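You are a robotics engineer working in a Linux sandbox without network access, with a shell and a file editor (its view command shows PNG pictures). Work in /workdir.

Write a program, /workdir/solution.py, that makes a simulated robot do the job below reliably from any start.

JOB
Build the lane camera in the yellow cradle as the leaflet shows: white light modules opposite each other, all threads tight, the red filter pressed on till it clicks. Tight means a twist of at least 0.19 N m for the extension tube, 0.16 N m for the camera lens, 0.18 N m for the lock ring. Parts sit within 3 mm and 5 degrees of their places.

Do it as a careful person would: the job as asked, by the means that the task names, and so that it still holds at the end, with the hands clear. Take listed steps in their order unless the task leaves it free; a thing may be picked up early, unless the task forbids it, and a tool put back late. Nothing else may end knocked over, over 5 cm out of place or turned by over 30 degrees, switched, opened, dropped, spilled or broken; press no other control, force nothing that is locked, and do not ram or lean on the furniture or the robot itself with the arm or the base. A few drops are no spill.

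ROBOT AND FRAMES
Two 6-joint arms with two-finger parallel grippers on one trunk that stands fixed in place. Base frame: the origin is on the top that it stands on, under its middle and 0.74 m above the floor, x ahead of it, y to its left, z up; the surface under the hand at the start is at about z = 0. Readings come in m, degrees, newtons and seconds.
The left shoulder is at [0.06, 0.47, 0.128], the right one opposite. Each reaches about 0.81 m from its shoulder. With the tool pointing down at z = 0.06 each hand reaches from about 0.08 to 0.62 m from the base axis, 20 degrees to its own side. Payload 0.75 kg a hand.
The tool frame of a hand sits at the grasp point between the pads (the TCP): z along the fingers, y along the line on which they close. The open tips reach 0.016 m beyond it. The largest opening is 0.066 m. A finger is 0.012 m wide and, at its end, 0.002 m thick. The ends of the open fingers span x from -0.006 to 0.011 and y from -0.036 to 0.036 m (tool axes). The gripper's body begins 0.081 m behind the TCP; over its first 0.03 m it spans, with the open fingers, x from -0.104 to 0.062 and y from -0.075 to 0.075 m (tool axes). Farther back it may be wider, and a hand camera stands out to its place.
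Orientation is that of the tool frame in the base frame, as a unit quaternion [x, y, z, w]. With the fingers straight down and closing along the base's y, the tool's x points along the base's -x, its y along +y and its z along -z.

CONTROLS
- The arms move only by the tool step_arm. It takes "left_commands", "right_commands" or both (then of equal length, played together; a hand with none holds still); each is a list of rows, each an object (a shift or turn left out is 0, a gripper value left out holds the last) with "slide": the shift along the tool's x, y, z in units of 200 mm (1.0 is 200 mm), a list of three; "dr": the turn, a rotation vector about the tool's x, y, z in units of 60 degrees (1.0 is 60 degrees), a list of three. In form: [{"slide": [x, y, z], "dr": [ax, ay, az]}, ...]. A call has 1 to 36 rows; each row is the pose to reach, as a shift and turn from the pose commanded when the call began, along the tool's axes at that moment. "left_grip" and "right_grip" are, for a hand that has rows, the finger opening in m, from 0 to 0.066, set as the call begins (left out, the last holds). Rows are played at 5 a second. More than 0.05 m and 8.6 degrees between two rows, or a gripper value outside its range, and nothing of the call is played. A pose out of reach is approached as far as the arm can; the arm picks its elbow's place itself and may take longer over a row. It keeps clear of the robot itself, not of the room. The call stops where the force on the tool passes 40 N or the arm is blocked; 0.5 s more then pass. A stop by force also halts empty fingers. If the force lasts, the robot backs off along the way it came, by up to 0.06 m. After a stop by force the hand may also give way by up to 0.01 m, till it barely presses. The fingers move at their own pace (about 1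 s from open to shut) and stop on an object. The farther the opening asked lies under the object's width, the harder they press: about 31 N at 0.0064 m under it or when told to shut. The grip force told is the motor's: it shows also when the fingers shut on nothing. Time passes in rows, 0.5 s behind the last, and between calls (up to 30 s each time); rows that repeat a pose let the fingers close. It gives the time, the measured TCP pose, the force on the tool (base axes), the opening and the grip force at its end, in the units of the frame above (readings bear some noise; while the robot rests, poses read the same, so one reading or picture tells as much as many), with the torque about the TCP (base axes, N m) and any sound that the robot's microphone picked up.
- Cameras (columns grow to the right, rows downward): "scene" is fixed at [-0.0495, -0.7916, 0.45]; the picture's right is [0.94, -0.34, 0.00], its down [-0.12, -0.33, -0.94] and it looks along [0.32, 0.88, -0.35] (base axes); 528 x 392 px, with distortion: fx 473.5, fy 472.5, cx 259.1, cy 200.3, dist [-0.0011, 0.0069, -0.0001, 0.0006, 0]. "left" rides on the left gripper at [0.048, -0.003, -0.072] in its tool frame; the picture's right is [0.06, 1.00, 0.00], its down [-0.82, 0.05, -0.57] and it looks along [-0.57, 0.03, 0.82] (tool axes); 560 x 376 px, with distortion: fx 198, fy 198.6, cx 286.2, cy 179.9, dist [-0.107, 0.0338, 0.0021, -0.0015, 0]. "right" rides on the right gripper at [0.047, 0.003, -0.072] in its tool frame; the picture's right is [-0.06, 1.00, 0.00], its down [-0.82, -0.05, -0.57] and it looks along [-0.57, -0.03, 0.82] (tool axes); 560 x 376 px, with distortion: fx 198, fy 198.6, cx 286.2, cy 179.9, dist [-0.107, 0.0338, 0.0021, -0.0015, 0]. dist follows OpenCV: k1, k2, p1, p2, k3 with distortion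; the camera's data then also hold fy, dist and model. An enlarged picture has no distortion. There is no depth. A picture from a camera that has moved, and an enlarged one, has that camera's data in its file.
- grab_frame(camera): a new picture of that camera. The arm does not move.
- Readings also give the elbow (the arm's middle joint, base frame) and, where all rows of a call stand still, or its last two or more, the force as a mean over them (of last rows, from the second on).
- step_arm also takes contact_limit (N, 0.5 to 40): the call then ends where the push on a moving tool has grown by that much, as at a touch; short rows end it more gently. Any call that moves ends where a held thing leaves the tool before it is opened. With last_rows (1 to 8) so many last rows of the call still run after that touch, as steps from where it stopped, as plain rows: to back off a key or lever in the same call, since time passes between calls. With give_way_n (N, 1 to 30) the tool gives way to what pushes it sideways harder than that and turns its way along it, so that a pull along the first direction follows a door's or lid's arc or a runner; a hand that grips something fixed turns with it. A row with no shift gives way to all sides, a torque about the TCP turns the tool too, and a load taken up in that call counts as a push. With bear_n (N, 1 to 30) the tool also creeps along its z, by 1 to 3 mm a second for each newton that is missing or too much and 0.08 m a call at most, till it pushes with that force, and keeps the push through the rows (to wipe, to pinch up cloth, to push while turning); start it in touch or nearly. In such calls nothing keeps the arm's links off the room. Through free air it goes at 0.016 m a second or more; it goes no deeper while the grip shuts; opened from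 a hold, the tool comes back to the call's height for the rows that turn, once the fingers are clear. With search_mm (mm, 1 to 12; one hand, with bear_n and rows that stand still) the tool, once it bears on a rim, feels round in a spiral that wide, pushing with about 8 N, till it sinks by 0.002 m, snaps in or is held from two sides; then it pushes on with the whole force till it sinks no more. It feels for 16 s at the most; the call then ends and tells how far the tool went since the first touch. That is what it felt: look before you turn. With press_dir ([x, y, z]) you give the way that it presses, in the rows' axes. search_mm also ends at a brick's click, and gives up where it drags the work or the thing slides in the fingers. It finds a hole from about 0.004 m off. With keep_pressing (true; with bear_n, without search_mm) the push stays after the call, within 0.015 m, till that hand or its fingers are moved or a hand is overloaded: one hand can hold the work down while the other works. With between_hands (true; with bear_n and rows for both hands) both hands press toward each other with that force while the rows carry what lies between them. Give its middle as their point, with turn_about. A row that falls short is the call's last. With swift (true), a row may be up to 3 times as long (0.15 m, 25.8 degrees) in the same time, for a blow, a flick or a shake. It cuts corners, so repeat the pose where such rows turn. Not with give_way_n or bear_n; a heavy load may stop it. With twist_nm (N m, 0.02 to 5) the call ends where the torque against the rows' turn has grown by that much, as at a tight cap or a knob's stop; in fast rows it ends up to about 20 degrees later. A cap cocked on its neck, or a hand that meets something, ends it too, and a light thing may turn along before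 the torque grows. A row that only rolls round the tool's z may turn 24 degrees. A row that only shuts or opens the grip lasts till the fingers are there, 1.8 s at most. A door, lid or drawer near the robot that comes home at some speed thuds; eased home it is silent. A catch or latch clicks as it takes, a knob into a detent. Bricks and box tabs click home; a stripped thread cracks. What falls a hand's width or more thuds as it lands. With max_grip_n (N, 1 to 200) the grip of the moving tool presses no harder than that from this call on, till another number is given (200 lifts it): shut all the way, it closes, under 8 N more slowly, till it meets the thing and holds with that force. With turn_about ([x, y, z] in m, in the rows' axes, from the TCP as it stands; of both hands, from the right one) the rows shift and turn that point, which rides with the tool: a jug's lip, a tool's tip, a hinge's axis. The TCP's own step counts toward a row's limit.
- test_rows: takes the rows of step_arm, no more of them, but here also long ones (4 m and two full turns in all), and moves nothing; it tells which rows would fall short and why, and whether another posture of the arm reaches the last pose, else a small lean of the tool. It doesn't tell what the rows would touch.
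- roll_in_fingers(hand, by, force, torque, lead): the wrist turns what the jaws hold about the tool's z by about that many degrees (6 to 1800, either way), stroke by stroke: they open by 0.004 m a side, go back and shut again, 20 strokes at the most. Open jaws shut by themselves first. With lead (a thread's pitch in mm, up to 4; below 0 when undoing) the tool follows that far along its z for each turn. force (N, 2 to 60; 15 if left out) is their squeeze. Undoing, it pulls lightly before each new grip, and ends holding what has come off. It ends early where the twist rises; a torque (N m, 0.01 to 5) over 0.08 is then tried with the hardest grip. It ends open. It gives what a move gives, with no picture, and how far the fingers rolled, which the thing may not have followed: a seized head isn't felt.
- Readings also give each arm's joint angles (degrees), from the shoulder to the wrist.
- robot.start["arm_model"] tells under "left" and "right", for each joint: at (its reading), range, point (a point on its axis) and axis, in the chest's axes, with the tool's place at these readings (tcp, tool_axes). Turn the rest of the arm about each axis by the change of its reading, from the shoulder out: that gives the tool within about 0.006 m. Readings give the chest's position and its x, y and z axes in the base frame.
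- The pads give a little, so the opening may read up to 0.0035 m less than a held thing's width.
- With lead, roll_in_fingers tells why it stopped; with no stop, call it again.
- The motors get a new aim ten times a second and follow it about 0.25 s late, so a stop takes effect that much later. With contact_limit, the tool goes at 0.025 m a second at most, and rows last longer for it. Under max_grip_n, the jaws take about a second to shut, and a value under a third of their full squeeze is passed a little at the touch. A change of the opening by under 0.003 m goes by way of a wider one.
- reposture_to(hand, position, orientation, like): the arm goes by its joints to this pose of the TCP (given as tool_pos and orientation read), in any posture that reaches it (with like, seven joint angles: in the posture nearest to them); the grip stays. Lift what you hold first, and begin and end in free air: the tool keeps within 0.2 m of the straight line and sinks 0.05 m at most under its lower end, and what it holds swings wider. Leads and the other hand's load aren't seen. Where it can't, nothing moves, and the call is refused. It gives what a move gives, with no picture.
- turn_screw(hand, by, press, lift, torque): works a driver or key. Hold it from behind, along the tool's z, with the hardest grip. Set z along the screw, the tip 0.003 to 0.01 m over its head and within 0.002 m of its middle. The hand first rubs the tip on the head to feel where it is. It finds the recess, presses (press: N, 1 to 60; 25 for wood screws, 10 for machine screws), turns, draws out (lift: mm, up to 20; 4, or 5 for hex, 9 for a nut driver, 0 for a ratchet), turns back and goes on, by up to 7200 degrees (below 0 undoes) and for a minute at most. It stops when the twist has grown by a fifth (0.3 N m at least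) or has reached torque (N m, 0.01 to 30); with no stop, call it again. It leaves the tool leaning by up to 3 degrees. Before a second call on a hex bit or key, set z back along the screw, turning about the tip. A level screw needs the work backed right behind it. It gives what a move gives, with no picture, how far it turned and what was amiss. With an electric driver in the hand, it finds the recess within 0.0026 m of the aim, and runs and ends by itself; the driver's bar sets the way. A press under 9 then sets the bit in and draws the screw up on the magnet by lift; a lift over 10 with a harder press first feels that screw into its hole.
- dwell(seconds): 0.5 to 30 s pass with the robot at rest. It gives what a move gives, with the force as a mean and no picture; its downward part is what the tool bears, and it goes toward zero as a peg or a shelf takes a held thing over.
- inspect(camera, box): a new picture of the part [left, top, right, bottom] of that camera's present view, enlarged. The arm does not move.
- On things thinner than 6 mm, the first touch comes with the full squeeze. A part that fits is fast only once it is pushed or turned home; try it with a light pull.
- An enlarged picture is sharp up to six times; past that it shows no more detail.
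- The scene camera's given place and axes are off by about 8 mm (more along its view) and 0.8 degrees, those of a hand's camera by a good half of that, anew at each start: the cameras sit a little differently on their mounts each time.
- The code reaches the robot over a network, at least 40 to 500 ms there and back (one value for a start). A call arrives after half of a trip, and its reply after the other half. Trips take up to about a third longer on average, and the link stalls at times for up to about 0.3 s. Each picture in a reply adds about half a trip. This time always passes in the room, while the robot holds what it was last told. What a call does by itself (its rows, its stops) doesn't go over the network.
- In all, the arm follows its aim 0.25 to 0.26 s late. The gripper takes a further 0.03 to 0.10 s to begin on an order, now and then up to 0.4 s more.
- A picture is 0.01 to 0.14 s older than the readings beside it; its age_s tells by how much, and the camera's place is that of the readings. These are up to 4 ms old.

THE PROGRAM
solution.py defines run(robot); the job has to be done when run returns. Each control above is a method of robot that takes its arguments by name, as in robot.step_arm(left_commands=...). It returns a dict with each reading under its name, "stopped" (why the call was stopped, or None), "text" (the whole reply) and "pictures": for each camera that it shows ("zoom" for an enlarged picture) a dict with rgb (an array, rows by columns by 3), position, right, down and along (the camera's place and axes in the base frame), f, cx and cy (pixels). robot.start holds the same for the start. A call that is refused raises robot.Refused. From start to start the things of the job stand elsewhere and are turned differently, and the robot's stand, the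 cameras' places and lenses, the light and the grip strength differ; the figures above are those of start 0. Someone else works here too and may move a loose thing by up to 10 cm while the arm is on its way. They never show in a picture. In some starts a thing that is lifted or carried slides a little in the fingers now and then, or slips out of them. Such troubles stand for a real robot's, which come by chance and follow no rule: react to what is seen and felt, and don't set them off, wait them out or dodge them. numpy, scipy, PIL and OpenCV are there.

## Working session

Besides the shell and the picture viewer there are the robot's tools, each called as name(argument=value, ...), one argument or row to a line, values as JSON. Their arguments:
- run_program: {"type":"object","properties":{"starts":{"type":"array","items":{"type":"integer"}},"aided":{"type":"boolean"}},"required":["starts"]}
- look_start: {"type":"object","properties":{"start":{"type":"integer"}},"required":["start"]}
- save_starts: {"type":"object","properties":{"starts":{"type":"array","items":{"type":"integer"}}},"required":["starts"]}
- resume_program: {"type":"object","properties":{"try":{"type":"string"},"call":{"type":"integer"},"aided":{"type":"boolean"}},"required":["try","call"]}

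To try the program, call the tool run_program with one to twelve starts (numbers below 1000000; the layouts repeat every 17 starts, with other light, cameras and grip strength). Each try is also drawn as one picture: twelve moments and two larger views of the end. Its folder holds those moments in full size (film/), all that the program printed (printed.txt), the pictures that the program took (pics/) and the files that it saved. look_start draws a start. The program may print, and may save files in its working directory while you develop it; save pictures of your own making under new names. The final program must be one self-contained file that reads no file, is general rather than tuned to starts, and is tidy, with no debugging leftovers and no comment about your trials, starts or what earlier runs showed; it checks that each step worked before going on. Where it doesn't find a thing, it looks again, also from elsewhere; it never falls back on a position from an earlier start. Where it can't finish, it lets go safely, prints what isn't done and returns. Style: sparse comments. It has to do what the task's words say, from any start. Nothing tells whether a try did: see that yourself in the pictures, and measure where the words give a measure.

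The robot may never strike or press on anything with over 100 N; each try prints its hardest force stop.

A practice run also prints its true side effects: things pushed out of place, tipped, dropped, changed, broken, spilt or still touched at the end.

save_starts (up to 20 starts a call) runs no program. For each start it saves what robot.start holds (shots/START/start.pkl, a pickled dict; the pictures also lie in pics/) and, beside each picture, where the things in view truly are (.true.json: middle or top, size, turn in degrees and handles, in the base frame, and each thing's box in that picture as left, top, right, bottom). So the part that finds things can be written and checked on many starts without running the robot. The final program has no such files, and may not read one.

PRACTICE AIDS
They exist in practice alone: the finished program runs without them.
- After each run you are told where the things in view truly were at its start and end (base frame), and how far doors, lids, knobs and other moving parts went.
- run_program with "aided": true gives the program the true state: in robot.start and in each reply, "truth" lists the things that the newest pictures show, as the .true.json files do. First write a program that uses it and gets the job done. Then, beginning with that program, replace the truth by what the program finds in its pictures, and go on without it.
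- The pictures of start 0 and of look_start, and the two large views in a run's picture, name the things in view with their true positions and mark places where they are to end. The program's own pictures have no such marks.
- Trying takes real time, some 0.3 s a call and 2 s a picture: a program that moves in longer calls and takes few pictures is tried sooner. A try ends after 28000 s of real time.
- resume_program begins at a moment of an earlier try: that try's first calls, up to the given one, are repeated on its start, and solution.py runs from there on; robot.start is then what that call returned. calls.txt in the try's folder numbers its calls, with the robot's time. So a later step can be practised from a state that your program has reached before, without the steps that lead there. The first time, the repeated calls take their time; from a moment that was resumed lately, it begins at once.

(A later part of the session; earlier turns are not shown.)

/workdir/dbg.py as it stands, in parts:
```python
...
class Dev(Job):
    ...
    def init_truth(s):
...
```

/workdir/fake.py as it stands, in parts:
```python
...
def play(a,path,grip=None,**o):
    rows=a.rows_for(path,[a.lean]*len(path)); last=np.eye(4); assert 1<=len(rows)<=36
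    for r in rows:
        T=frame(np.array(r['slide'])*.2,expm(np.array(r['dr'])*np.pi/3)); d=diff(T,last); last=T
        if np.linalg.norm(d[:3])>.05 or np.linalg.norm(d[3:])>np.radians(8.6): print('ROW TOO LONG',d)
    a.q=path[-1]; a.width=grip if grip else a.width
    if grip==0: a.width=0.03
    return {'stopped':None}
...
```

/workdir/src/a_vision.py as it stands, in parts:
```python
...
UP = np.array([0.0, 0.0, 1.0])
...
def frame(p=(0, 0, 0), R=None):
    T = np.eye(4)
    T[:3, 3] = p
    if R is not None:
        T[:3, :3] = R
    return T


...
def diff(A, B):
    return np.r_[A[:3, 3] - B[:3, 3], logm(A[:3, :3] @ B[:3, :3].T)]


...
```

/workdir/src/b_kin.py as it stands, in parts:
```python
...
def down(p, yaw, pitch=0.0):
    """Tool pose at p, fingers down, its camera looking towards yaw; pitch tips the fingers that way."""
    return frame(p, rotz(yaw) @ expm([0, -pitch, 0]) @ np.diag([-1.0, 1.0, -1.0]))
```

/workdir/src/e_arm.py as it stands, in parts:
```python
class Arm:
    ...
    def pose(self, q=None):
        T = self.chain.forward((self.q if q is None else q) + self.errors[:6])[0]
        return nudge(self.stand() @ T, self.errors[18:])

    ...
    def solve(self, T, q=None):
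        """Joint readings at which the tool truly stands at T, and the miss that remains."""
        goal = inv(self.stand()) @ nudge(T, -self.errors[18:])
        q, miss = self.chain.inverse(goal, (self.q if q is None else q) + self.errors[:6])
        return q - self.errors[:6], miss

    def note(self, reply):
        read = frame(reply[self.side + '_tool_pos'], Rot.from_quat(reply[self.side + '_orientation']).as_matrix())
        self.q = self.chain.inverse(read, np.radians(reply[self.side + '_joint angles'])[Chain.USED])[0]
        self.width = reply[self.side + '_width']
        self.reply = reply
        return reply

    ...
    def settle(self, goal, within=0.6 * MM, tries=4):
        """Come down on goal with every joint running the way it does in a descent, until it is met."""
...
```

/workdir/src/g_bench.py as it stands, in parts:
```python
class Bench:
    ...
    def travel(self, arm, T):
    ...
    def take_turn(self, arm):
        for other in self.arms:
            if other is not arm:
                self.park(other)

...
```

```bash
cd /workdir && cat src/e_arm.py src/f_plan.py src/g_bench.py
```

```text
class Arm:
    """One arm, steered by where its tool is believed to be rather than by where it reads."""
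    FRICTION = np.radians([0.08, 0.45, 0.33, 0.15, 0.17, 0.15])
    WANDER = spread(0.9, 0.2)
    # Joint offsets, the stand, the camera's mount, and what the rest does not explain nearby.
    PRIOR = np.r_[np.radians([1.2, 1.2, 1.2, 2.2, 1.5, 1.5]), spread(3, 0.6), spread((4, 4, 5), 0.5), WANDER]

    def __init__(self, robot, side, world):
        self.robot, self.side, self.world = robot, side, world
        self.chain = Chain(robot.start, side)
        self.shoulder = self.chain.point[1]
        self.whole = View(robot.start['pictures'][side])
        self.nominal_mount = inv(self.chain.tool) @ self.whole.read
        self.errors, self.span = np.zeros(24), world.allot(self.PRIOR)
        self.q, self.pictured, self.lean = self.chain.at, self.chain.at, np.zeros(6)
        self.held = None
        self.note(robot.start)
        world.arms.append(self)

    def stand(self):
        return nudge(frame(self.shoulder), self.errors[6:12]) @ frame(-self.shoulder)

    def pose(self, q=None):
        T = self.chain.forward((self.q if q is None else q) + self.errors[:6])[0]
        return nudge(self.stand() @ T, self.errors[18:])

    def mount(self):
        return nudge(self.nominal_mount, self.errors[12:18])

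    def camera(self):
        return self.pose() @ self.mount()

    def rows(self):
        T, J = self.chain.jacobian(self.q + self.errors[:6])
        A = np.zeros((6, len(self.world.P)))
        A[:, self.span] = np.c_[J, lever(T[:3, 3] - self.shoulder), np.zeros((6, 6)), np.eye(6)]
        return A

    def camera_rows(self):
        R = self.pose()[:3, :3]
        A = lever(R @ self.mount()[:3, 3]) @ self.rows()
        A[:, self.span.start + 12:self.span.start + 18] = both(R)
        return A

    def solve(self, T, q=None):
        """Joint readings at which the tool truly stands at T, and the miss that remains."""
        goal = inv(self.stand()) @ nudge(T, -self.errors[18:])
        q, miss = self.chain.inverse(goal, (self.q if q is None else q) + self.errors[:6])
        return q - self.errors[:6], miss

    def note(self, reply):
        read = frame(reply[self.side + '_tool_pos'], Rot.from_quat(reply[self.side + '_orientation']).as_matrix())
        self.q = self.chain.inverse(read, np.radians(reply[self.side + '_joint angles'])[Chain.USED])[0]
        self.width = reply[self.side + '_width']
        self.reply = reply
        return reply

    def picture(self, box=None):
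        if box is None:
            view = View(self.robot.grab_frame(camera=self.side)['pictures'][self.side])
        else:
            view = View(self.robot.inspect(camera=self.side, box=[int(b) for b in box])['pictures']['zoom'])
        self.q = self.chain.inverse(view.read @ inv(self.nominal_mount), self.q)[0]
        keep = np.exp(-np.linalg.norm((self.q - self.pictured) * [1, 1, 1, 0.6, 0.6, 0.4]))
        near, P = slice(self.span.start + 18, self.span.stop), self.world.P
        P[near] *= keep
        P[:, near] *= keep
        P[near, near] += (1 - keep ** 2) * np.diag(self.WANDER ** 2)
        self.errors[18:] *= keep
        self.pictured = self.q
        view.T = self.camera()
        return view

    def posture(self, T):
        """The natural joint readings for the tool pose T, or None if it is out of reach."""
        def bearings(pose):
            wrist = apply(pose, np.array([0, 0, -0.2])) - self.shoulder
            return np.array([np.arctan2(wrist[1], wrist[0]), np.arctan2(-pose[0, 1], pose[1, 1])])
        if self.stretch(T) > 0.62:
            return None
        swing, yaw = wrap(bearings(T) - bearings(self.chain.tool))
        q = self.chain.at.copy()
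        q[0] += swing * np.sign(self.chain.axis[0, 2])
        q[5] = wrap(q[5] + (yaw - swing) * np.sign(self.chain.axis[5, 2]))
        q, miss = self.solve(T, q)
        room = np.minimum(q - self.chain.range[:, 0], self.chain.range[:, 1] - q)
        return q if miss < 1e-4 and room.min() > np.radians(5) and q[4] > np.radians(12) else None

    def stretch(self, T):
        return np.linalg.norm(apply(T, np.array([0, 0, -0.2])) - self.shoulder)

    def rows_for(self, path, lean):
        back = inv(self.chain.forward(self.q + self.lean * self.FRICTION)[0])
        steps = [back @ self.chain.forward(q + s * self.FRICTION)[0] for q, s in zip(path, lean)]
        return [{'slide': (d[:3, 3] / 0.2).tolist(), 'dr': (logm(d[:3, :3]) / np.radians(60)).tolist()} for d in steps]

    def play(self, path, grip=None, **options):
        """Pass through the joint positions in path, leading each joint by its friction."""
        lean, anchor, leans = self.lean, self.q, []
        for q in path:
            moved = np.abs(q - anchor) > self.FRICTION + np.radians(0.1)
            lean = np.where(moved, np.sign(q - anchor), lean)
            anchor = np.where(moved | ((q - anchor) * lean > 0), q, anchor)
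            leans.append(lean)
        if grip is not None:
            options[self.side + '_grip'] = float(np.clip(grip, 0, 0.066))
        reply = self.robot.step_arm(**{self.side + '_commands': self.rows_for(path, leans)}, **options)
        self.lean = lean
        return self.note(reply)

    def spaced(self, corners, step):
        """Joint positions from the present one through the corners, at most step apart at the tool."""
        path = [self.q]
        for q in corners:
            start = path[-1]
            turn = np.abs(q - start)
            size = max(np.linalg.norm(diff(self.pose(q), self.pose(start))[:3]) / step, turn[0] * 0.55 / step,
                       (turn[3] + abs(q[0] - start[0] - q[5] + start[5]) + abs((q - start)[[1, 2, 4]].sum())) / 0.125)
            path += list(np.linspace(start, q, int(size) + 2)[1:])
        return path[1:]

    def follow(self, path, **options):
        for i in range(0, len(path), 36):
            reply = self.play(path[i:i + 36], **options)
            if reply['stopped']:
                break
        return reply

    def shift(self, d, step=8 * MM, **options):
        """Move straight by d from where the tool stands."""
        here, path = self.pose(), [self.q]
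        n = min(int(np.linalg.norm(d) / step) + 1, 36)
        for k in range(1, n + 1):
            path.append(self.solve(frame(np.multiply(d, k / n)) @ here, path[-1])[0])
        return self.play(path[1:], **options)

    def grip(self, width, rows=1, **options):
        return self.play([self.q] * rows, grip=width, **options)

    def settle(self, goal, within=0.6 * MM, tries=4):
        """Come down on goal with every joint running the way it does in a descent, until it is met."""
        q = self.solve(goal)[0]
        up = self.solve(frame(0.006 * UP) @ goal, q)[0] - q
        up = np.where(up < 0, -1, 1) * np.maximum(np.abs(up), 3.2 * self.FRICTION)
        for k in range(tries):
            e = diff(goal, self.pose())
            if k and np.hypot(*e[:2]) < within and abs(e[2]) < 3 * within:
                break
            self.play(self.spaced([q + up], 0.02) + [q + up, q + up / 2, q])
        return diff(goal, self.pose())

    def look(self, points=None):
        """A picture, enlarged round the points if any are given, with the fingers masked out."""
        box = None
        if points is not None:
            self.whole.T = self.camera()
            uv = self.whole.project(points)
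            size = np.array([self.whole.w, self.whole.h])
            half = size / 2 * np.clip(((np.ptp(uv, axis=0) + 24) / size).max(), 1 / 5, 1)
            middle = np.clip((uv.min(0) + uv.max(0)) / 2, half, size - half)
            box = np.r_[middle - half, middle + half] if half[0] < 0.4 * size[0] else None
        view = self.picture(box)
        mask = np.zeros((view.h, view.w), np.uint8)
        for side in (-1, 1):
            uv = view.project(apply(self.pose(), finger_hull(self.width, side, 5)))
            cv2.fillConvexPoly(mask, cv2.convexHull(uv.clip(-5000, 5000).astype(np.int32)), 1)
        view.clear = cv2.dilate(mask, np.ones((3, 3)), iterations=int(view.f[0] / 120) + 1) == 0
        return view

    def find_fingers(self):
        """Learn where the camera sits on the hand from the finger edges at several openings."""
        met = []
        for width in (0.03, 0.055, 0.012):
            self.grip(width, 2)
            view = self.picture([190, 100, 380, 228])
            rows = self.rows()
            met.append(self.world.measure(self, view, finger_edges(self.width), self.pose(), rows, need=0.45))
        return met


def opening(kind):
    return min(2 * PARTS[kind].half * MM + 0.012, 0.066)


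def upright(T):
    return T[2, 2] > 0.7


def hold_pose(kind, T, yaw, pitch):
    """The tool's pose round a part that rests at T; yaw is rounded to what the part allows."""
    part = PARTS[kind]
    if not upright(T):
        yaw += wrap(bearing(T[:3, 2]) - yaw, np.pi) if T[2, 2] > -0.7 else 0
        return down(apply(T, part.waist * MM * UP), yaw, pitch) @ frame([-0.003, 0, -0.0096])
    if kind == 'body':
        yaw += wrap(bearing(T[:3, 0]) - yaw, np.pi / 2)
    tool = down(apply(T, (part.tips + 4 + 4 * abs(np.sin(pitch))) * MM * UP), yaw, pitch)
    if T[2, 2] < np.cos(np.radians(3)):
        tool = frame(tool[:3, 3], align(UP, T[:3, 2]) @ tool[:3, :3])
    return tool @ frame([0 if kind in TIGHT and not pitch else -0.003, 0, -0.0116])


def carry_pose(local, foot, yaw, axis=UP):
    """The tool's pose, heading for yaw, that brings a part held at local to foot with its axis along axis."""
    R = down(foot, yaw)[:3, :3]
    R = expm(R[:, 1] * np.arctan2(np.cross(R @ local[:3, 2], axis) @ R[:, 1], (R @ local[:3, 2]) @ axis)) @ R
    R = align(R @ local[:3, 2], axis) @ R
    return frame(foot - R @ local[:3, 3], R)


def headroom(kind, T):
    """How far the tool rises from its hold till the finger tips are well over the part."""
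    part = PARTS[kind]
    return ((part.height - part.tips if upright(T) else part.half + 6) + 12) * MM


class Room:
    """What an arm has to keep clear of: placed shapes, and other things as distance functions."""

    def __init__(self, solids, fixed):
        self.solids = [(shape, inv(T), T[:3, 3]) for shape, T in solids]
        self.fixed = fixed

    def distance(self, X):
        return np.minimum(self.aside(X), X[:, 2])

    def aside(self, X):
        """Distance from everything but the bench's top."""
        d = np.min([f(X) for f in self.fixed], axis=0)
        lo, hi = X.min(0) - 0.13, X.max(0) + 0.13
        for shape, back, p in self.solids:
            if (p > lo).all() and (p < hi).all():
                d = np.minimum(d, shape.distance(apply(back, X)))
        return d

    def gap(self, arm, q, hand):
        """The least spare room round the hand (points and their needs) and the forearm."""
        points, needs = hand
        joints = arm.chain.forward(q)[1]
        links = np.vstack([np.linspace(joints[1], joints[2], 6)[3:], np.linspace(joints[2], joints[4], 7)])
        return min((self.distance(apply(arm.pose(q), points)) - needs).min(), self.distance(links).min() - 0.045)


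def trunk(X):
    """Distance from the robot's post and from the feet of its arms."""
    lean = np.maximum(X[:, 2] - 0.08, 0) * 0.3
    post = np.hypot(X[:, 0] + lean, X[:, 1]) - np.where(X[:, 2] < 0.11, 0.05, 0.035)
    feet = np.maximum(np.hypot(X[:, 0] - 0.06, np.abs(X[:, 1]) - 0.47) - 0.08, X[:, 2] - 0.16)
    return np.minimum(post, feet)


def laden(arm, width=None):
    """The hand's points together with those of what it holds."""
    points, needs = hand_cloud(arm.width if width is None else width)
    if arm.held is None:
        return points, needs
    load = apply(arm.held.local, arm.held.shape.points[::3])
    return np.vstack([points, load]), np.r_[needs, np.zeros(len(load))]


def raised(arm, q, z):
    """Joints that lift the tool to z, drawn in towards the shoulder where its reach demands."""
    T = arm.pose(q)
    if z <= T[2, 3]:
        return q
    T = frame((z - T[2, 3]) * UP) @ T
    inward = unit((arm.shoulder - apply(T, np.array([0, 0, -0.2]))) * [1, 1, 0])
    while arm.stretch(T) > 0.6:
        T = frame(0.005 * inward) @ T
    return arm.solve(T, q)[0]


def route(arm, goal, room):
    """Joint positions that lead to goal by the lowest way with room to spare, and what it lacks."""
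    hand = laden(arm)
    ends = [(arm.pose(q)[:3, 3], room.gap(arm, q, hand)) for q in (arm.q, goal)]
    low = min(p[2] for p, _ in ends)
    best = (np.inf, None)
    for tuck in (False, True):
        for z in np.arange(low, 0.31, 0.025):
            corners = [raised(arm, arm.q, z), raised(arm, goal, z), goal]
            if tuck:
                middle = (corners[0] + corners[1]) / 2
                T = arm.pose(middle)
                corners.insert(1, arm.solve(frame(-0.12 * unit((T[:3, 3] - arm.shoulder) * [1, 1, 0])) @ T, middle)[0])
            lack = 0.0
            for q in arm.spaced(corners, 0.015):
                here = arm.pose(q)[:3, 3]
                need = min([0.025] + [gap - MM + 0.25 * np.linalg.norm((here - p)[:2]) for p, gap in ends])
                lack = max(lack, need - room.gap(arm, q, hand))
                if lack >= best[0]:
                    break
            if lack < best[0]:
                best = (lack, corners)
            if lack <= 0:
                return best[1], 0.0
    return best[1], best[0]


def stance(arm, T, kind, room, rise):
    """What it costs to stand at T with open fingers and rise straight from there; inf if it can't be done."""
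    stretch = max(arm.stretch(T), arm.stretch(frame(rise * UP) @ T))
    if stretch > 0.602:
        return np.inf
    points, needs = hand_cloud(opening(kind))
    if (room.distance(apply(T, points)) - needs).min() < -MM:
        return np.inf
    q = arm.posture(T)
    if q is None:
        return np.inf
    upper = (points[points[:, 2] < 0.008], needs[points[:, 2] < 0.008])
    gap = min(room.gap(arm, raised(arm, q, T[2, 3] + k * rise), upper) for k in (0, 0.5, 1))
    if gap < 0:
        return np.inf
    return 3 * np.exp(-gap / 0.006) + 0.15 * q[5] ** 2 + 2 * q[3] ** 2 + 3 * (1 + T[2, 2]) \
        + np.exp((stretch - 0.595) / 0.012)


class Bench:
    """The arms and what they know of the things before them."""

    def __init__(self, robot):
        self.robot, self.world = robot, World()
        self.arms = [Arm(robot, side, self.world) for side in ('left', 'right')]
        self.fixed, self.pockets, self.parked = [trunk], {}, set()

    def of(self, kind):
        return [item for item in self.world.items if item.kind == kind]

    def room(self, without=(), extra=()):
        solids = [(i.shape, i.T) for i in self.world.items if i.holder is None and i not in without]
        return Room(solids + list(extra), self.fixed)

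    def travel(self, arm, T):
        q = arm.posture(T)
        if q is None:
            raise Retry('out of reach')
        corners, lack = route(arm, q, self.room())
        self.parked.discard(arm)
        reply = arm.follow(arm.spaced(corners, 0.03))
        return lack, reply['stopped']

    def park(self, arm):
        if arm not in self.parked:
            self.travel(arm, down([0.24, 0.88 * arm.shoulder[1], 0.24], 0))
            self.parked.add(arm)

    def take_turn(self, arm):
        for other in self.arms:
            if other is not arm:
                self.park(other)

    def look(self, arm, items=()):
        """Take a picture of the items, or a whole one, and learn from every known part in it."""
        view = arm.look(np.vstack([apply(i.T, i.shape.points) for i in items]) if items else None)
        rest = [i for i in self.world.items if i not in items and i.holder in (None, arm)
                and np.linalg.norm(i.p - view.T[:3, 3]) < 0.45]
        return view, {i: self.world.see(arm, view, i) for i in list(items) + sorted(rest, key=lambda i: -len(i.shape.points))}
```

```bash
cd /workdir && cat src/h_job.py exp_job.py dbg.py mk.py show.sh
```

```text
class Retry(Exception):
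    """Something is not as it should be; the step has to be begun again."""


class Impossible(Exception):
    """The job can't be taken any further."""


Hold = namedtuple('Hold', 'cost arm yaw pitch')
YAWS = np.radians(np.arange(0, 360, 15))


def cheapest(options):
    options = [o for o in options if o[0] < np.inf]
    return min(options, key=lambda o: o[0]) if options else None


class Job(Bench):
    def holds(self, kind, T, room, pitches, arms=None):
        """The best way for each arm and pitch to take hold of a part at T, best first."""
        yaws = YAWS
        if kind == 'body' and upright(T):
            yaws = bearing(T[:3, 0]) + np.arange(4) * np.pi / 2
        elif abs(T[2, 2]) < 0.7:
            yaws = bearing(T[:3, 2]) + np.array([0, np.pi])
        found = [cheapest(Hold(stance(arm, hold_pose(kind, T, yaw, pitch), kind, room, headroom(kind, T)), arm, yaw, pitch)
                          for yaw in yaws) for arm in arms or self.arms for pitch in np.radians(pitches)]
        return sorted(filter(None, found), key=lambda h: h.cost)

    def seat(self, kind, pocket=None):
        """Where the part belongs, by what is known of the part under it."""
        part = PARTS[kind]
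        base = self.of(part.base)[0].T
        x, y = (0, 0) if pocket is None else POCKETS[pocket]
        return frame(apply(base, np.array([x, y, part.seat]) * MM), rotz(bearing(base[:3, 0])))

    def fittings(self, kind, pockets, room):
        """For each arm that can, the best way to fit the part: {arm: (cost, yaw, pocket)}."""
        rise = PARTS[kind].entry * MM + 0.012
        ways = {}
        for arm in self.arms:
            options = []
            for pocket in pockets:
                T = self.seat(kind, pocket)
                yaws = YAWS
                if kind == 'body':
                    yaws = bearing(T[:3, 0]) + np.arange(4) * np.pi / 2
                elif pocket is not None:
                    yaws = bearing(T[:3, 0]) + pocket * np.pi / 3 + np.array([0, np.pi])
                options += [(stance(arm, hold_pose(kind, T, yaw, 0), kind, room, rise), yaw, pocket) for yaw in yaws]
            ways[arm] = cheapest(options)
        return {arm: way for arm, way in ways.items() if way}

    def spots(self, item, room, takers):
        """Free places on the bench for the part, the roomiest within the takers' reach first."""
        X = np.array([(x, y, 0) for x in np.arange(0.1, 0.5, 0.015) for y in np.arange(-0.36, 0.37, 0.015)])
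        size = np.linalg.norm(item.shape.points[:, :2], axis=1).max() if upright(item.T) else 0.05
        free = room.aside(X + 0.008 * UP) - size
        tall = room.aside(X + 0.115 * UP)
        reach = np.min([np.linalg.norm((X - arm.shoulder)[:, :2], axis=1) for arm in takers], axis=0)
        cost = 4 * np.exp(-free / 0.015) + 4 * np.exp((0.06 - tall) / 0.025) + np.exp((reach - 0.56) / 0.015) \
            + np.exp((0.3 - reach) / 0.02) + np.linalg.norm(X - item.p, axis=1)
        order = np.argsort(cost)
        return X[order[(free[order] > 0.015) & (reach[order] < 0.585)]]

    def relocate(self, item, takers, later=None):
        """Stand the part upright where one of the takers can lift it straight, in the room as it will be later."""
        kind, room = item.kind, self.room([item])
        later = later or room
        pitches = (0, 15, 30, 45, -15, -30, -45) if upright(item.T) else (45, -45, 35, -35, 20, -20, 0)
        holds = self.holds(kind, item.T, room, pitches)
        if not holds:
            raise Impossible(f'the {PARTS[kind].name} lies where no hand can take it')
        locals_ = [inv(hold_pose(kind, item.T, h.yaw, h.pitch)) @ item.T for h in holds]
        rise = headroom(kind, np.eye(4))
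        spots = self.spots(item, later, takers)
        for hold, local in [(h, local) for h, local in zip(holds, locals_) if local[2, 2] < -0.55]:
            near = np.linalg.norm((spots - hold.arm.shoulder)[:, :2], axis=1) < 0.585 + 0.19 * abs(local[0, 2])
            for spot in thinned(spots[near], 0.03, 12):
                way = cheapest((stance(hold.arm, carry_pose(local, spot, yaw), kind, room, rise), yaw) for yaw in YAWS)
                if way and self.holds(kind, frame(spot, rotz(way[1])), later, [0], takers):
                    self.pick(item, hold)
                    return self.set_down(hold.arm, spot, way[1])
        if upright(item.T):
            raise Impossible(f'there is no room to hand the {PARTS[kind].name} over')
        for hold, local in zip(holds, locals_):
            for spot in thinned(self.spots(item, room, [hold.arm]), 0.04, 12):
                outward = bearing(spot - hold.arm.shoulder)
                axis = rotz(outward) @ [-1, 0, 0]
                foot = spot + PARTS[kind].half * MM * UP - PARTS[kind].waist * MM * axis
                way = cheapest((stance(hold.arm, carry_pose(local, foot, yaw, axis), kind, room, 0.04), yaw)
                               for yaw in (outward, outward + np.pi))
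                if way and self.holds(kind, frame(foot, align(UP, axis)), room, (45, -45), [hold.arm]):
                    if np.allclose((carry_pose(local, foot, way[1], axis) @ local)[:3, 2], axis):
                        self.pick(item, hold)
                        return self.set_down(hold.arm, foot, way[1], axis)
        raise Impossible(f'there is no room to stand the {PARTS[kind].name} up')

    def pick(self, item, hold):
        arm, kind = hold.arm, item.kind
        self.take_turn(arm)

        def goal(rise=0.0):
            return frame(rise * UP) @ hold_pose(kind, item.T, hold.yaw, hold.pitch)
        rise = headroom(kind, item.T)
        arm.grip(opening(kind))
        turning = 5 if item.shape.angular or not upright(item.T) else 0.1
        self.world.assign(item, item.T, spread((4, 4, 1.5), (1, 1, turning)))
        self.travel(arm, goal(rise + (0.03 if arm.stretch(goal(rise + 0.03)) < 0.6 else 0)))
        self.look(arm, [item])
        for height in (rise, 0.008):
            arm.settle(goal(height), tries=1)
            self.look(arm, [item])
        arm.settle(goal(), 0.8 * MM)
        arm.grip(0.0, 3)
        local = inv(arm.pose()) @ item.T
        local[1, 3] -= apply(local, PARTS[kind].waist * MM * UP)[1]
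        self.world.assign(item, local, spread((2, 0.5, 1), (1, 1.5, 1.5)), holder=arm)
        arm.held = item
        arm.shift(0.02 * UP)
        self.look(arm, [item])

    def release(self, arm):
        item, arm.held = arm.held, None
        self.world.assign(item, item.T, spread(0.7, (0.7, 0.7, 2)), self.world.rows(item))
        arm.grip(opening(item.kind), 3)

    def set_down(self, arm, foot, yaw, axis=UP):
        item = arm.held
        self.travel(arm, carry_pose(item.local, foot + 0.02 * UP, yaw, axis))
        self.look(arm)
        self.look(arm, [item])
        arm.settle(carry_pose(item.local, foot + 0.005 * UP, yaw, axis), 2 * MM, 2)
        arm.shift(-0.012 * UP, step=0.003, contact_limit=6)
        self.release(arm)
        arm.shift(headroom(item.kind, item.T) * UP)
        self.look(arm, [item])

    def insert(self, arm, yaw, pocket):
        item = arm.held
        kind, part = item.kind, PARTS[item.kind]
        base, entry = self.of(part.base)[0], part.entry * MM

        def goal(rise):
            T = self.seat(kind, pocket)
            heading = yaw
            if kind == 'body':
                heading += wrap(bearing(T[:3, 0]) - bearing((carry_pose(item.local, UP, yaw) @ item.local)[:3, 0]), np.pi / 2)
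            return carry_pose(item.local, T[:3, 3] + rise * UP, heading)
        self.travel(arm, goal(entry + (0.025 if arm.stretch(goal(entry + 0.025)) < 0.6 else 0.012)))
        self.look(arm)
        self.look(arm, [item, base])
        arm.settle(goal(entry + 0.008), tries=1)
        self.look(arm, [item, base])
        arm.settle(goal(entry + 0.003))
        self.look(arm, [item, base])
        arm.settle(goal(entry + 0.003))
        arm.shift(-(entry + 0.01) * UP, step=0.003, contact_limit=8)
        self.look(arm, [item, base])

    def step(self, kind):
        pockets = self.open_pockets(kind)
        for _ in range(4):
            loose = [i for i in self.of(kind) if not i.fitted]
            ways = self.fittings(kind, pockets, self.room())
            if not ways:
                raise Impossible(f'no hand reaches the place of the {PARTS[kind].name}')
            best = cheapest((h.cost + ways[h.arm][0], item, h) for item in loose if upright(item.T)
                            for h in self.holds(kind, item.T, self.room([item]), [0], list(ways)))
            if best:
                break
            self.relocate(loose[0], list(ways))
        _, item, hold = best
        arm = hold.arm
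        _, yaw, pocket = ways[arm]
        self.pick(item, hold)
        self.insert(arm, yaw, pocket)
        self.fasten(arm, item, pocket)
        item.fitted = True
        self.pockets[pocket] = kind

    def open_pockets(self, kind):
        if PARTS[kind].base != 'housing' or kind == 'cover':
            return [None]
        whites = [k for k, colour in self.pockets.items() if colour == 'white']
        if kind == 'white' and whites:
            return [(whites[0] + 3) % 6]
        return [k for k in range(6) if k not in self.pockets]

    def make_room(self):
        """Move what the growing stack would bar the hands from."""
        T = self.of('cradle')[0].T
        stack = []
        for kind in ('body', 'tube', 'lens', 'housing', 'white', 'red', 'cover', 'ring', 'filter'):
            for item in self.of(kind):
                later = self.room([item] + [self.of(k)[0] for k, _ in stack], [(SHAPES[k], Tk) for k, Tk in stack])
                near = np.linalg.norm((item.p - T[:3, 3])[:2]) < 0.2
                if near and stack and upright(item.T) and not self.holds(kind, item.T, later, (0, 15, 30, -15, -30)):
                    self.relocate(item, self.arms, self.room([item], [(SHAPES[k], Tk) for k, Tk in stack]))
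            if len(stack) < 4:
                T = T @ frame(PARTS[kind].seat * MM * UP)
                stack.append((kind, T))


def thinned(points, apart, count):
    """The first few of the points that keep apart from each other."""
    kept = []
    for p in points:
        if len(kept) < count and all(np.linalg.norm(p - k) > apart for k in kept):
            kept.append(p)
    return kept

class Exp(Dev):
    def fasten(s,arm,item,pocket):
        k=item.kind; s.last=arm; s.tag=k+'_fix'; s.true([k])
        if k=='filter':
            for f in(4,8,12,16,20,25):
                arm.play([arm.q]*8,bear_n=f); s.say(arm,f'press{f}',diff(item.T,s.seat(k))); s.true([k])
                if 'click' in arm.reply['text']: break
        s.release(arm) if k not in TIGHT else None
        if k in TIGHT:
            item2=item; arm.held=None; s.world.assign(item,item.T,spread(.7,1),s.world.rows(item))
            for n in range(5):
                r=arm.note(s.robot.roll_in_fingers(hand=arm.side,by=1080,force=15,torque=0.1,lead=1.3)); s.say(arm,'roll',diff(arm.pose(),s.seat(k))); s.true([k])
                if 'twist' in r['text']: break
            for tq in([.15,.2,.25,.3,.4,.55,.7,.9] if s.strip==k else [.2,.27]):
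                r=arm.note(s.robot.roll_in_fingers(hand=arm.side,by=200,force=15,torque=tq,lead=1.3)); s.say(arm,f'roll{tq}'); s.true([k])
            s.world.assign(item,s.seat(k),spread(1,1),s.world.rows(s.of(PARTS[k].base)[0]))
        arm.shift(headroom(k,item.T)*UP); s.look(arm,[item]); print('  rel',diff(item.T,s.seat(k,pocket))*SC); s.true([k])
def run(robot):
    j=Exp(robot); j.init_truth(); c=j.of('cradle')[0].p; j.strip='ring' if c[1]>.06 else 'tube' if c[1]<0 else None
    try:
        for a in j.arms[::-1]: j.calibrate(a)
        j.make_room()
        for k in('body','tube','lens','housing','white','white','red','red','red','red','cover','ring','filter'): j.step(k)
        for a in j.arms: j.park(a)
    finally: pickle.dump((robot.start,LOG),open('data.pkl','wb'))

import pickle, os
SC=np.array([1e3,1e3,1e3,57.3,57.3,57.3]); np.set_printoptions(precision=2,suppress=True,linewidth=200)
NAMES={'camera body':'body','extension tube':'tube','camera lens':'lens','ring light housing':'housing','red light module':'red','white light module':'white','window cover':'cover','lock ring':'ring','red filter':'filter'}
TRUTH=%s
LOG=[]
def wedge(T):
    back=inv(T)
    def f(X):
        P=apply(back,X); return np.maximum(np.abs(P[:,0])-0.21,(np.abs(P[:,1])-0.0965)*0.94+P[:,2]*0.34)
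    return f
def overlay(view, items):
    im=view.rgb.copy()
    for i,(shape,T) in enumerate(items):
        X,uv,n,tags=visible_edges(view,shape,T,items[:i]+items[i+1:])
        for q in uv*16: cv2.circle(im,(int(q[0]),int(q[1])),12,(0,255,0),-1,cv2.LINE_AA,4)
    return im

def extra(r):
    return '|'.join(l[:110] for l in r['text'].split('\n') if not l.startswith(('left_','right_','chest','clock','left j','right j')))
class Dev(Job):
    n=0; tag=''
    def init_truth(s):
        robot,w=s.robot,s.world
        body=[t for t in robot.start['truth'] if t['name']=='module holder'][0]
        for T in TRUTH:
            if all(any(np.hypot(t['centre'][0]-u['centre'][0],t['centre'][1]-u['centre'][1])<0.003 for u in T) for t in robot.start['truth'] if t['name'] in NAMES): break
        for t in T:
            P=frame([*t['centre'][:2],t['foot_top_z'][0]],rotz(np.radians(t['yaw'])))
            if t['name'] in NAMES: w.add(NAMES[t['name']],P,spread((2,2,.3),(.3,.3,2)))
            elif t['name']=='leaflet': s.fixed.append(wedge(P))
            else:
                sh=Shape().box(np.array(t['size'])*[-500,-500,0],np.array(t['size'])*[500,500,1000]); s.fixed.append(lambda X,sh=sh,b=inv(P): sh.distance(apply(b,X)))
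        w.add('cradle',frame([body['centre'][0]+0.005,body['centre'][1]+0.29,0]),spread((6,3,.1),(.1,.1,1.5)))
    def look(s,arm,items=()):
        before={i:inv(arm.camera())@i.T for i in items}
        view,met=super().look(arm,items)
        s.n+=1; tag=s.tag
        print(' look',s.n,tag,arm.side[0],'; '.join(f"{i.kind} {m:.2f}"+(f" {diff(inv(arm.camera())@i.T,before[i])[:3]*1e3}" if i in items else '') for i,m in met.items() if i in items or m>.3))
        im=overlay(view,[(i.shape,i.T) for i in met]); cv2.imwrite(f'v{s.n:03d}_{tag}.jpg',im[...,::-1])
        LOG.append(dict(n=s.n,tag=tag,side=arm.side,q=arm.q,jpg=cv2.imencode('.png',view.rgb)[1],f=view.f,c=view.c,dist=view.dist,T=view.T,read=view.read,clear=np.packbits(view.clear),tool=arm.pose(),width=arm.width,items=[(s.world.items.index(i),i.kind,i.T,i.holder is not None,m) for i,m in met.items()]))
        return view,met
    def travel(s,arm,T):
        r=super().travel(arm,T)
        if r and(r[0]>0 or r[1]): print('  TRAVEL',r)
    def say(s,arm,tag,d=None):
        r=arm.reply; h=arm.side
        print(f"  {tag}: t={r['clock']} F={r[h+'_wrist_force']} tq={r[h+'_torque']} w={arm.width} g={r[h+'_gripper_force']}", '' if d is None else d*SC, extra(r))
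    def pick(s,item,hold):
        s.tag=item.kind+'_pick'; print('PICK',item.kind,item.p*1e3,hold.arm.side,np.degrees([hold.yaw,hold.pitch]),round(hold.cost,2)); super().pick(item,hold); s.say(hold.arm,'picked'); print('  local',item.local[:3,3]*1e3,item.local[:3,2])
    def set_down(s,arm,foot,yaw,axis=UP):
        item=arm.held; s.tag=item.kind+'_down'; print('DOWN',foot*1e3,np.degrees(yaw).round(),axis); super().set_down(arm,foot,yaw,axis); print('  at',item.p*1e3,item.T[:3,2])
    def insert(s,arm,yaw,pocket):
        item=arm.held; s.tag=item.kind+'_in'; print('INSERT',np.degrees(yaw).round(),pocket); super().insert(arm,yaw,pocket); s.say(arm,'in',diff(item.T,s.seat(item.kind,pocket)))
    def true(s,name):
        r=s.robot.grab_frame(camera=s.last.side)
        print('  TRUE',[(NAMES[t['name']],t['centre'],t['foot_top_z'],t['yaw'],t['tilt']) for t in r['truth'] if t['name'] in NAMES and np.hypot(*(t['centre'][:2]-s.of('cradle')[0].p[:2]))<.05 and NAMES[t['name']] in name])
    def calibrate(s,arm):
        sg=np.sign(arm.shoulder[1]); s.take_turn(arm); s.tag='cal'
        for k,(x,y,z,yaw,pitch) in enumerate([(.22,.22,.24,-.3,0),(.25,.05,.2,-1.2,0),(.2,.1,.2,.5,0),(.3,.3,.18,-1.9,0.2),(.35,.15,.16,-2.6,0)]):
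            s.travel(arm,down([x,sg*y,z],sg*yaw,pitch))
            if k==0: print('fingers',np.array(arm.find_fingers())); arm.grip(0.066,2)
            s.look(arm)
        print(arm.side,np.degrees(arm.errors[:6]),arm.errors[6:12]*SC,arm.errors[12:18]*SC)
import sys,glob,pickle
T=[]
for f in sorted(glob.glob('runs/00[567]_start*/data.pkl')):
    st,log=pickle.load(open(f,'rb')); d={}
    for l in [(0,0,st)]+log:
        for t in l[2].get('truth',[]): d[(t['name'],round(t['centre'][0],2),round(t['centre'][1],2))]={k:t[k] for k in('name','centre','size','yaw','tilt','foot_top_z')}
    T.append(list(d.values()))
src=''.join(open(f).read() for f in sorted(glob.glob('src/[a-h]_*.py')))
open('solution.py','w').write(src+(open('dbg.py').read()+open(sys.argv[1]).read()).replace('TRUTH=%s','TRUTH='+repr(T)))
import numpy as np
for i,t in zip([int(f.split('start')[1].split('/')[0]) for f in sorted(glob.glob('runs/00[567]_start*/data.pkl'))],T):
    if len(sys.argv)>2: print(i,[(u['name'].split()[-1][:4],round(u['centre'][0],2),round(u['centre'][1],2)) for u in t if u['name'].split()[-1] in('body','tube','lens','housing','ring','cover','filter') or u['name']=='module holder'])
sed -e 's/tq=\[[^]]*\]//; s/stopped in row/row/; s/the force on the tool changed by as much as was asked[^|]*/CONTACT/; s/the twist at the wrist rose to the torque asked for/TWIST/g; s/  */ /g' $1/printed.txt
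```

View /workdir/start0/pics/000_scene.png

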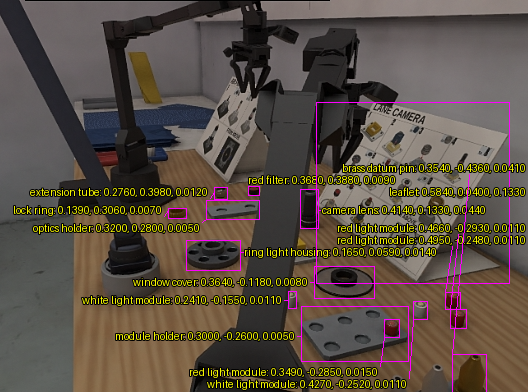

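```bash
cd /workdir && ls start0/pics runs/008_start9 runs/008_start9/pics | head -80; sh show.sh runs/013_start8 | cut -c1-220 | sed -n 1,140p
```

```text
runs/008_start9:
calls.txt
data.pkl
film
film.png
pics
printed.txt
solution.py

runs/008_start9/pics:
000_left.json
000_left.png
000_right.json
000_right.png
000_scene.json
000_scene.png
006_left.json
006_left.png
007_zoom.json
007_zoom.png
010_left.json
010_left.png
011_zoom.json
011_zoom.png
015_left.json
015_left.png
016_zoom.json
016_zoom.png
019_left.json
019_left.png
020_zoom.json
020_zoom.png
023_left.json
023_left.png
024_zoom.json
024_zoom.png
028_left.json
028_left.png
029_zoom.json
029_zoom.png
032_left.json
032_left.png
033_zoom.json
033_zoom.png
037_left.json
037_left.png
038_zoom.json
038_zoom.png
041_left.json
041_left.png
042_zoom.json
042_zoom.png
046_left.json
046_left.png
047_zoom.json
047_zoom.png
050_left.json
050_left.png
051_zoom.json
051_zoom.png
055_left.json
055_left.png
056_zoom.json
056_zoom.png
060_right.json
060_right.png
061_zoom.json
061_zoom.png
065_right.json
065_right.png
066_zoom.json
066_zoom.png
069_right.json
069_right.png
070_zoom.json
070_zoom.png
074_right.json
074_right.png
075_zoom.json
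075_zoom.png
fingers [1. 0.99 1. ]
 look 1 cal r cover 0.80; white 0.61; red 0.58; red 0.73; white 0.61; red 0.62; red 0.73
 look 2 cal r cover 0.81; cradle 0.80; body 0.66; red 0.51; white 0.66; red 0.82; ring 0.67
 look 3 cal r cover 0.83; cradle 0.93; white 0.52; red 0.61; red 0.60; red 0.73
 look 4 cal r cover 0.66; white 0.55; red 0.72; red 0.50; red 0.50
 look 5 cal r cover 0.84; cradle 0.87; body 0.50; white 0.76; red 0.62; white 0.47; red 0.56
right [ 0.12 -0.19 0.03 -0.83 0.97 2.6 ] [ 2.54 -1.07 0.45 -0.19 0.34 0.03] [-5.37 2.83 1.9 -0.67 0.01 0.29]
fingers [0.84 0.67 0.73]
 look 6 cal l housing 0.86; lens 0.73; cradle 0.89; body 0.51; red 0.59; white 0.46; red 0.57; tube 0.39; ring 0.78; filter 0.78
 look 7 cal l housing 0.54; cover 0.71; cradle 0.74; body 0.67; red 0.44; white 0.40; red 0.42; tube 0.60
 look 8 cal l housing 0.86; cover 0.77; cradle 0.80; red 0.51; white 0.61; tube 0.35; ring 0.67
 look 9 cal l housing 0.75; cradle 0.78; red 0.59; white 0.53; tube 0.39; ring 0.76
 look 10 cal l housing 0.82; cradle 0.82; body 0.79; red 0.61; white 0.52; ring 0.85
left [-1.33 -1.01 1.49 5.46 -1.92 1.89] [-2.23 0.42 -1.13 0.18 -0.11 0.33] [ 3.71 -1.27 -2.89 -0.09 -0.04 -0.02]
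PICK body [438.42 55.83 -0.33] left [201.37 0. ] 1.01
 look 11 body_pick l body 0.75 [-0.05 2.72 2.62]
 look 12 body_pick l body 0.71 [-1.63 2.64 1. ]
 look 13 body_pick l body 0.72 [-1.82 2.23 1.27]
 look 14 body_pick l body 0.73 [-0.09 2.02 1.52]
 picked: t=110.1 F=[-0.3, 2.0, -3.2] w=0.0434 g=20.9 
 local [ 1.67 -0.23 44.17] [-0.01 0.01 -1. ]
INSERT 270.0 None
 look 15 body_in l cover 0.65; cradle 0.86; body 0.68; white 0.58
 look 16 body_in l body 0.73 [-0.02 -0.02 0.06]; cradle 0.85 [0.13 0.03 0.04]; cover 0.53; white 0.79
 look 17 body_in l body 0.73 [-0.01 -0.01 0.02]; cradle 0.85 [-1.54 0.5 0.01]; cover 0.52; white 0.77
 look 18 body_in l body 0.73 [ 0. -0. 0.04]; cradle 0.84 [-1.97 0.65 0.51]; cover 0.57; white 0.72
 look 19 body_in l body 0.71 [-0. 0. -0.]; cradle 0.87 [-1.79 0.76 0.58]
 in: t=130.9 F=[-0.4, -0.2, 1.5] w=0.0434 g=21.6 [ 0.13 -1.18 -1.35 -0.13 0.48 89.84] row 11 (left hand): CONTACT
 TRUE [('body', [0.31, 0.08, 0.034], [0.008, 0.06], 90.0, 0)]
 look 20 body_fix l body 0.84 [-1.6 -0.21 1.41]; cradle 0.87
 rel [ 0.2 -0.7 -1.98 0.32 -0.02 89.83]
 TRUE [('body', [0.31, 0.08, 0.034], [0.008, 0.06], 90.0, 0)]
PICK tube [441.11 241.02 0.06] left [210. 0.] 1.27
 look 21 tube_pick l tube 0.90 [1.13 5.77 4.87]
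 look 22 tube_pick l tube 0.89 [-1.42 1.7 0.74]
 look 23 tube_pick l tube 0.91 [-1.46 1.85 1.02]
 look 24 tube_pick l tube 0.91 [-0.13 1.89 0.52]
 picked: t=155.0 F=[0.3, -1.1, -2.1] w=0.0325 g=20.9 
 local [-1.03 -0.04 23.22] [-0.01 0. -1. ]
INSERT 300.0 None
 look 25 tube_in l cover 0.80; cradle 0.85; body 0.72; red 0.69; white 0.70; red 0.68; tube 0.74
 look 26 tube_in l tube 0.87 [ 0.02 0.01 -0.04]; body 0.69 [ 0.19 -0.05 -0.12]; cover 0.65; cradle 0.86; red 0.83
 look 27 tube_in l tube 0.87 [ 0.01 0.01 -0.01]; body 0.61 [-1.37 0.38 0.03]; cradle 0.87; red 0.86
 look 28 tube_in l tube 0.86 [0.01 0.01 0. ]; body 0.69 [-1.44 1.16 -0.43]; cradle 0.88; red 0.95
 look 29 tube_in l tube 0.87 [ 0.01 0. -0.01]; body 0.63 [-1.22 0.06 0.41]; cradle 0.85
 in: t=176.5 F=[-1.5, 1.5, -1.5] w=0.0325 g=21.0 [ -1.09 0.52 4.66 0.52 -0.32 129.71] row 4 (left hand): CONTACT
 TRUE [('tube', [0.309, 0.081, 0.069], [0.058, 0.081], -140.0, 0)]
 roll: t=244.6 F=[-0.4, 1.8, -0.7] w=0.0505 g=0.0 [ -1.55 0.49 24.05 153.38 93.59 0.75] fingers rolled: 1050.0|strokes: 7
 TRUE [('tube', [0.31, 0.08, 0.067], [0.055, 0.078], -105.0, 0)]
 roll: t=266.9 F=[0.6, -0.8, 0.8] w=0.0506 g=0.1 [ -2.29 -0.53 23.25 -62.86 168.44 -0.68] fingers rolled: 18.0|strokes: 2|stopped: TWIST
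 TRUE [('tube', [0.31, 0.08, 0.067], [0.055, 0.078], -126.0, 0)]
 roll0.2: t=280.0 F=[0.2, -1.4, -0.1] w=0.0503 g=0.1 fingers rolled: 0.0|strokes: 2|stopped: TWIST
 TRUE [('tube', [0.31, 0.08, 0.067], [0.055, 0.078], -128.0, 0)]
 roll0.27: t=293.7 F=[-0.8, 1.1, -0.4] w=0.051 g=0.0 fingers rolled: 11.0|strokes: 2|stopped: TWIST
 TRUE [('tube', [0.31, 0.08, 0.067], [0.055, 0.078], -133.0, 0)]
 look 30 tube_fix l tube 0.84 [-1.47 1.35 -0.51]; cradle 0.94; body 0.67
 rel [-0.04 -0.28 0.94 0.44 0.19 0. ]
 TRUE [('tube', [0.31, 0.08, 0.067], [0.055, 0.078], -133.0, 0)]
PICK lens [229.32 412.54 0.01] left [330. 0.] 0.11
 look 31 lens_pick l lens 0.84 [-5.49 0.65 1.24]; filter 0.48
 look 32 lens_pick l lens 0.84 [-0.28 0.27 0.13]; filter 0.86
 look 33 lens_pick l lens 0.75 [-0.64 0.51 -0.07]
 look 34 lens_pick l lens 0.71 [ 0.11 0.04 -0.02]
 picked: t=313.3 F=[1.1, -0.1, -4.0] w=0.0411 g=20.8 
 local [-0.34 0.16 24.77] [ 0.02 -0. -1. ]
INSERT 300.0 None
 look 35 lens_in l lens 0.70; cradle 0.87; body 0.64; red 0.66; white 0.71; red 0.60; tube 0.80
 look 36 lens_in l lens 0.76 [ 0. -0.11 0.04]; tube 0.84 [ 0.05 -0.21 -0.33]; cradle 0.87; body 0.70; red 0.80
 look 37 lens_in l lens 0.74 [-0. -0.04 0.04]; tube 0.97 [-1.22 0.71 -0.22]; cradle 0.91; body 0.75; red 0.80
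 look 38 lens_in l lens 0.74 [-0. -0.03 0.01]; tube 0.00 [-1.05 0.62 -0.23]; cradle 0.81; body 0.74; red 0.79
 look 39 lens_in l lens 0.74 [-0. -0.02 0.01]; tube 0.00 [-1.24 0.13 0.13]; cradle 0.80; body 0.72; red 0.80
 in: t=330.8 F=[-0.3, 0.4, 0.3] w=0.0411 g=21.1 [ 0.57 -0.05 4.6 0.15 0.12 92.04] row 4 (left hand): CONTACT
 TRUE [('lens', [0.311, 0.08, 0.12], [0.076, 0.164], -178.0, 1)]
 roll: t=399.8 F=[-1.1, 1.9, -1.0] w=0.0632 g=0.1 [ -1.34 -1.13 29.11 -152.43 -92.52 0.65] fingers rolled: 1050.0|strokes: 7
 TRUE [('lens', [0.31, 0.08, 0.117], [0.073, 0.161], -147.0, 0)]
 roll: t=422.0 F=[2.2, -2.0, -0.5] w=0.0629 g=0.1 [ -0.64 -1.61 30.19 72.03 -164.31 -2.52] fingers rolled: 8.0|strokes: 2|stopped: TWIST
 TRUE [('lens', [0.31, 0.08, 0.117], [0.073, 0.161], -166.0, 0)]
 roll0.2: t=435.3 F=[-1.2, 0.0, 0.0] w=0.0621 g=0.1 fingers rolled: 4.0|strokes: 2|stopped: TWIST
 TRUE [('lens', [0.31, 0.08, 0.117], [0.073, 0.161], -176.0, 0)]
 roll0.27: t=448.7 F=[1.4, -1.7, 1.1] w=0.0623 g=0.0 fingers rolled: 4.0|strokes: 2|stopped: TWIST
 TRUE [('lens', [0.31, 0.08, 0.117], [0.073, 0.161], 177.0, 0)]
 look 40 lens_fix l lens 0.85 [-1.71 0.76 0.07]; cover 0.51; cradle 0.84; body 0.77; red 0.74
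 rel [-0.35 -0.86 1.14 -0.4 -0.11 -0. ]
 TRUE [('lens', [0.31, 0.08, 0.117], [0.073, 0.161], 177.0, 0)]
PICK housing [152.99 167.05 -0.26] left [285. 0.] 0.04
 look 41 housing_pick l housing 0.79 [-0.9 1.19 0.21]
 look 42 housing_pick l housing 0.79 [-1.65 0.66 0.08]
 look 43 housing_pick l housing 0.79 [-1.74 0.45 0.55]
 look 44 housing_pick l housing 0.77 [-0.17 0.51 0.66]
 picked: t=471.1 F=[0.4, -0.5, -4.8] w=0.0451 g=20.3 
 local [ 1.53 0. 31.49] [ 0.02 -0. -1. ]
INSERT 300.0 None
 look 45 housing_in l housing 0.73; lens 0.76; white 0.92; white 0.49; red 0.58; ring 0.88
 look 46 housing_in l housing 0.82 [ 0.06 0. -0.01]; lens 0.92 [ 0.11 -0.38 0.49]; white 0.83; white 0.60
 look 47 housing_in l housing 0.82 [0.03 0. 0.02]; lens 0.96 [-2.34 -0.27 0.92]; white 0.64
 look 48 housing_in l housing 0.83 [ 0.02 -0. 0.01]; lens 0.90 [-1.57 0.01 0.55]; white 0.71
 look 49 housing_in l housing 0.38 [-0. 0. -0.]; lens 0.88 [-1.44 0.12 0.33]; white 0.69
 in: t=494.5 F=[-2.3, 2.8, -4.1] w=0.0444 g=19.1 [ 1.33 1.31 57.86 -1.16 -0.89 -20.88] row 7 (left hand): CONTACT
 TRUE [('housing', [0.312, 0.08, 0.175], [0.156, 0.193], 74.0, 4)]
 look 50 housing_fix l housing 0.17 [-1.07 0.19 0.23]; cover 0.73; lens 0.97; red 0.80; white 0.68
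 rel [ 1.49 1.12 57.36 -1.14 -0.77 -20.88]
 TRUE [('housing', [0.31, 0.08, 0.118], [0.104, 0.132], 76.0, 0)]
PICK white [188.74 59.08 0.25] left [225. 0.] 0.45
 TRAVEL (np.float64(0.0024268024367813494), None)
 look 51 white_pick l white 0.93 [-0.14 2.5 -0.7 ]
 look 52 white_pick l white 0.92 [-1.88 2.26 0.99]
 look 53 white_pick l white 0.91 [-1.85 1.79 0.9 ]
 look 54 white_pick l white 0.95 [-0.03 1. 1.77]
 picked: t=522.1 F=[0.0, -0.5, -2.1] w=0.0187 g=21.5 
 local [ 1.02 0.09 28.47] [-0. -0. -1.]
INSERT 309.0 1
 TRAVEL (np.float64(0.012650537723628247), None)
 look 55 white_in l cradle 0.38; red 0.51; white 0.65; red 0.63; ring 0.78
 look 56 white_in l white 0.87 [ 0.01 0.01 -0.09]; housing 0.11 [ 0.15 -0.04 0.02]; red 0.82
 look 57 white_in l white 0.86 [ 0. 0.03 -0.08]; housing 0.18 [-1.45 0.55 0.03]; lens 0.65; red 0.83
 look 58 white_in l white 0.85 [-0. 0.02 -0.06]; housing 0.16 [-1.42 0.12 0.2 ]; lens 0.57; red 0.83
 look 59 white_in l white 0.83 [-0. 0.02 -0.04]; housing 0.18 [-1.24 0.86 -0.14]; red 0.84
 in: t=544.3 F=[1.8, -3.4, 0.1] w=0.0187 g=21.2 [-0.08 1.23 -5.09 -0.09 0.2 22.84] 
 TRUE [('white', [0.287, 0.112, 0.169], [0.158, 0.181], 92.0, 1)]
 look 60 white_fix l white 0.23 [-1.03 0.09 0.28]
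 rel [-0.08 1.23 -5.09 -0.09 0.2 22.84]
 TRUE [('white', [0.281, 0.104, 0.124], [0.107, 0.141], 158.0, 52)]
PICK white [ 132.51 -164.48 -0.28] right [75. 0.] 0.04
 look 61 white_pick r white 0.99 [ 3.28 1.87 -1.14]
 look 62 white_pick r white 0.98 [-0.01 -0. -0.43]
 look 63 white_pick r white 0.98 [ 0.31 -0.14 -0.47]
 look 64 white_pick r white 0.94 [-0.03 -0.46 0.03]
 picked: t=576.0 F=[-0.3, -0.3, -1.5] w=0.0189 g=20.7 
 local [ 2.53 0.03 27.53] [ 0.01 -0.01 -1. ]
DOWN [130. 105. 0.] 30.0 [0. 0. 1.]
 look 65 white_down r white 0.89; ring 0.75
 look 66 white_down r white 0.98 [ 0.04 0.1 -0.18]
 look 67 white_down r white 0.99 [-0.53 0.24 -0.04]
 at [131.34 104.28 2.21] [-0.01 -0.01 1. ]
PICK white [131.34 104.28 2.21] left [285. 0.] 0.05
 look 68 white_pick l white 0.95 [ 2.08 0.46 -0.27]
 look 69 white_pick l white 0.95 [-2.23 0.95 0.29]
 look 70 white_pick l white 0.96 [-1.92 0.31 0.12]
 look 71 white_pick l white 0.92 [0.02 0.14 0.82]
 picked: t=615.4 F=[-0.3, -0.8, -1.8] w=0.0186 g=20.7 
```

```bash
cd /workdir && cat > exp_lag.py <<'EOF'

def run(robot):
    j=Dev(robot); j.init_truth()
    for arm in j.arms[::-1]:
        j.take_turn(arm); sg=np.sign(arm.shoulder[1])
        for p,yaw in(([.28,.03*sg,.2],-1.0),([.3,-.03*sg,.13],-1.0),([.2,.25*sg,.12],-1.2)):
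            G=down(p,yaw*sg); j.travel(arm,frame(.02*UP)@G)
            arm.settle(G,tries=1); qg=arm.solve(G)[0]
            print(arm.side,p)
            for k in range(5):
                print('   t',arm.reply['clock'],np.degrees(arm.q-qg),diff(arm.pose(),G)[:3]*1e3); arm.note(robot.dwell(seconds=.5))
            for hold in(4,):
              for k in range(5):
                q=qg; up=arm.solve(frame(0.006*UP)@G,q)[0]-q
                up=np.where(up<0,-1,1)*np.maximum(np.abs(up),3.2*arm.FRICTION)
                arm.play([q+up]*3+[q+up/2]+[q]*hold); e=diff(arm.pose(),G)[:3]*1e3
                arm.note(robot.dwell(seconds=1)); print('   try',e,diff(arm.pose(),G)[:3]*1e3,np.degrees(arm.q-qg))
EOF
python3 mk.py exp_lag.py
```

```text
(no output)
```

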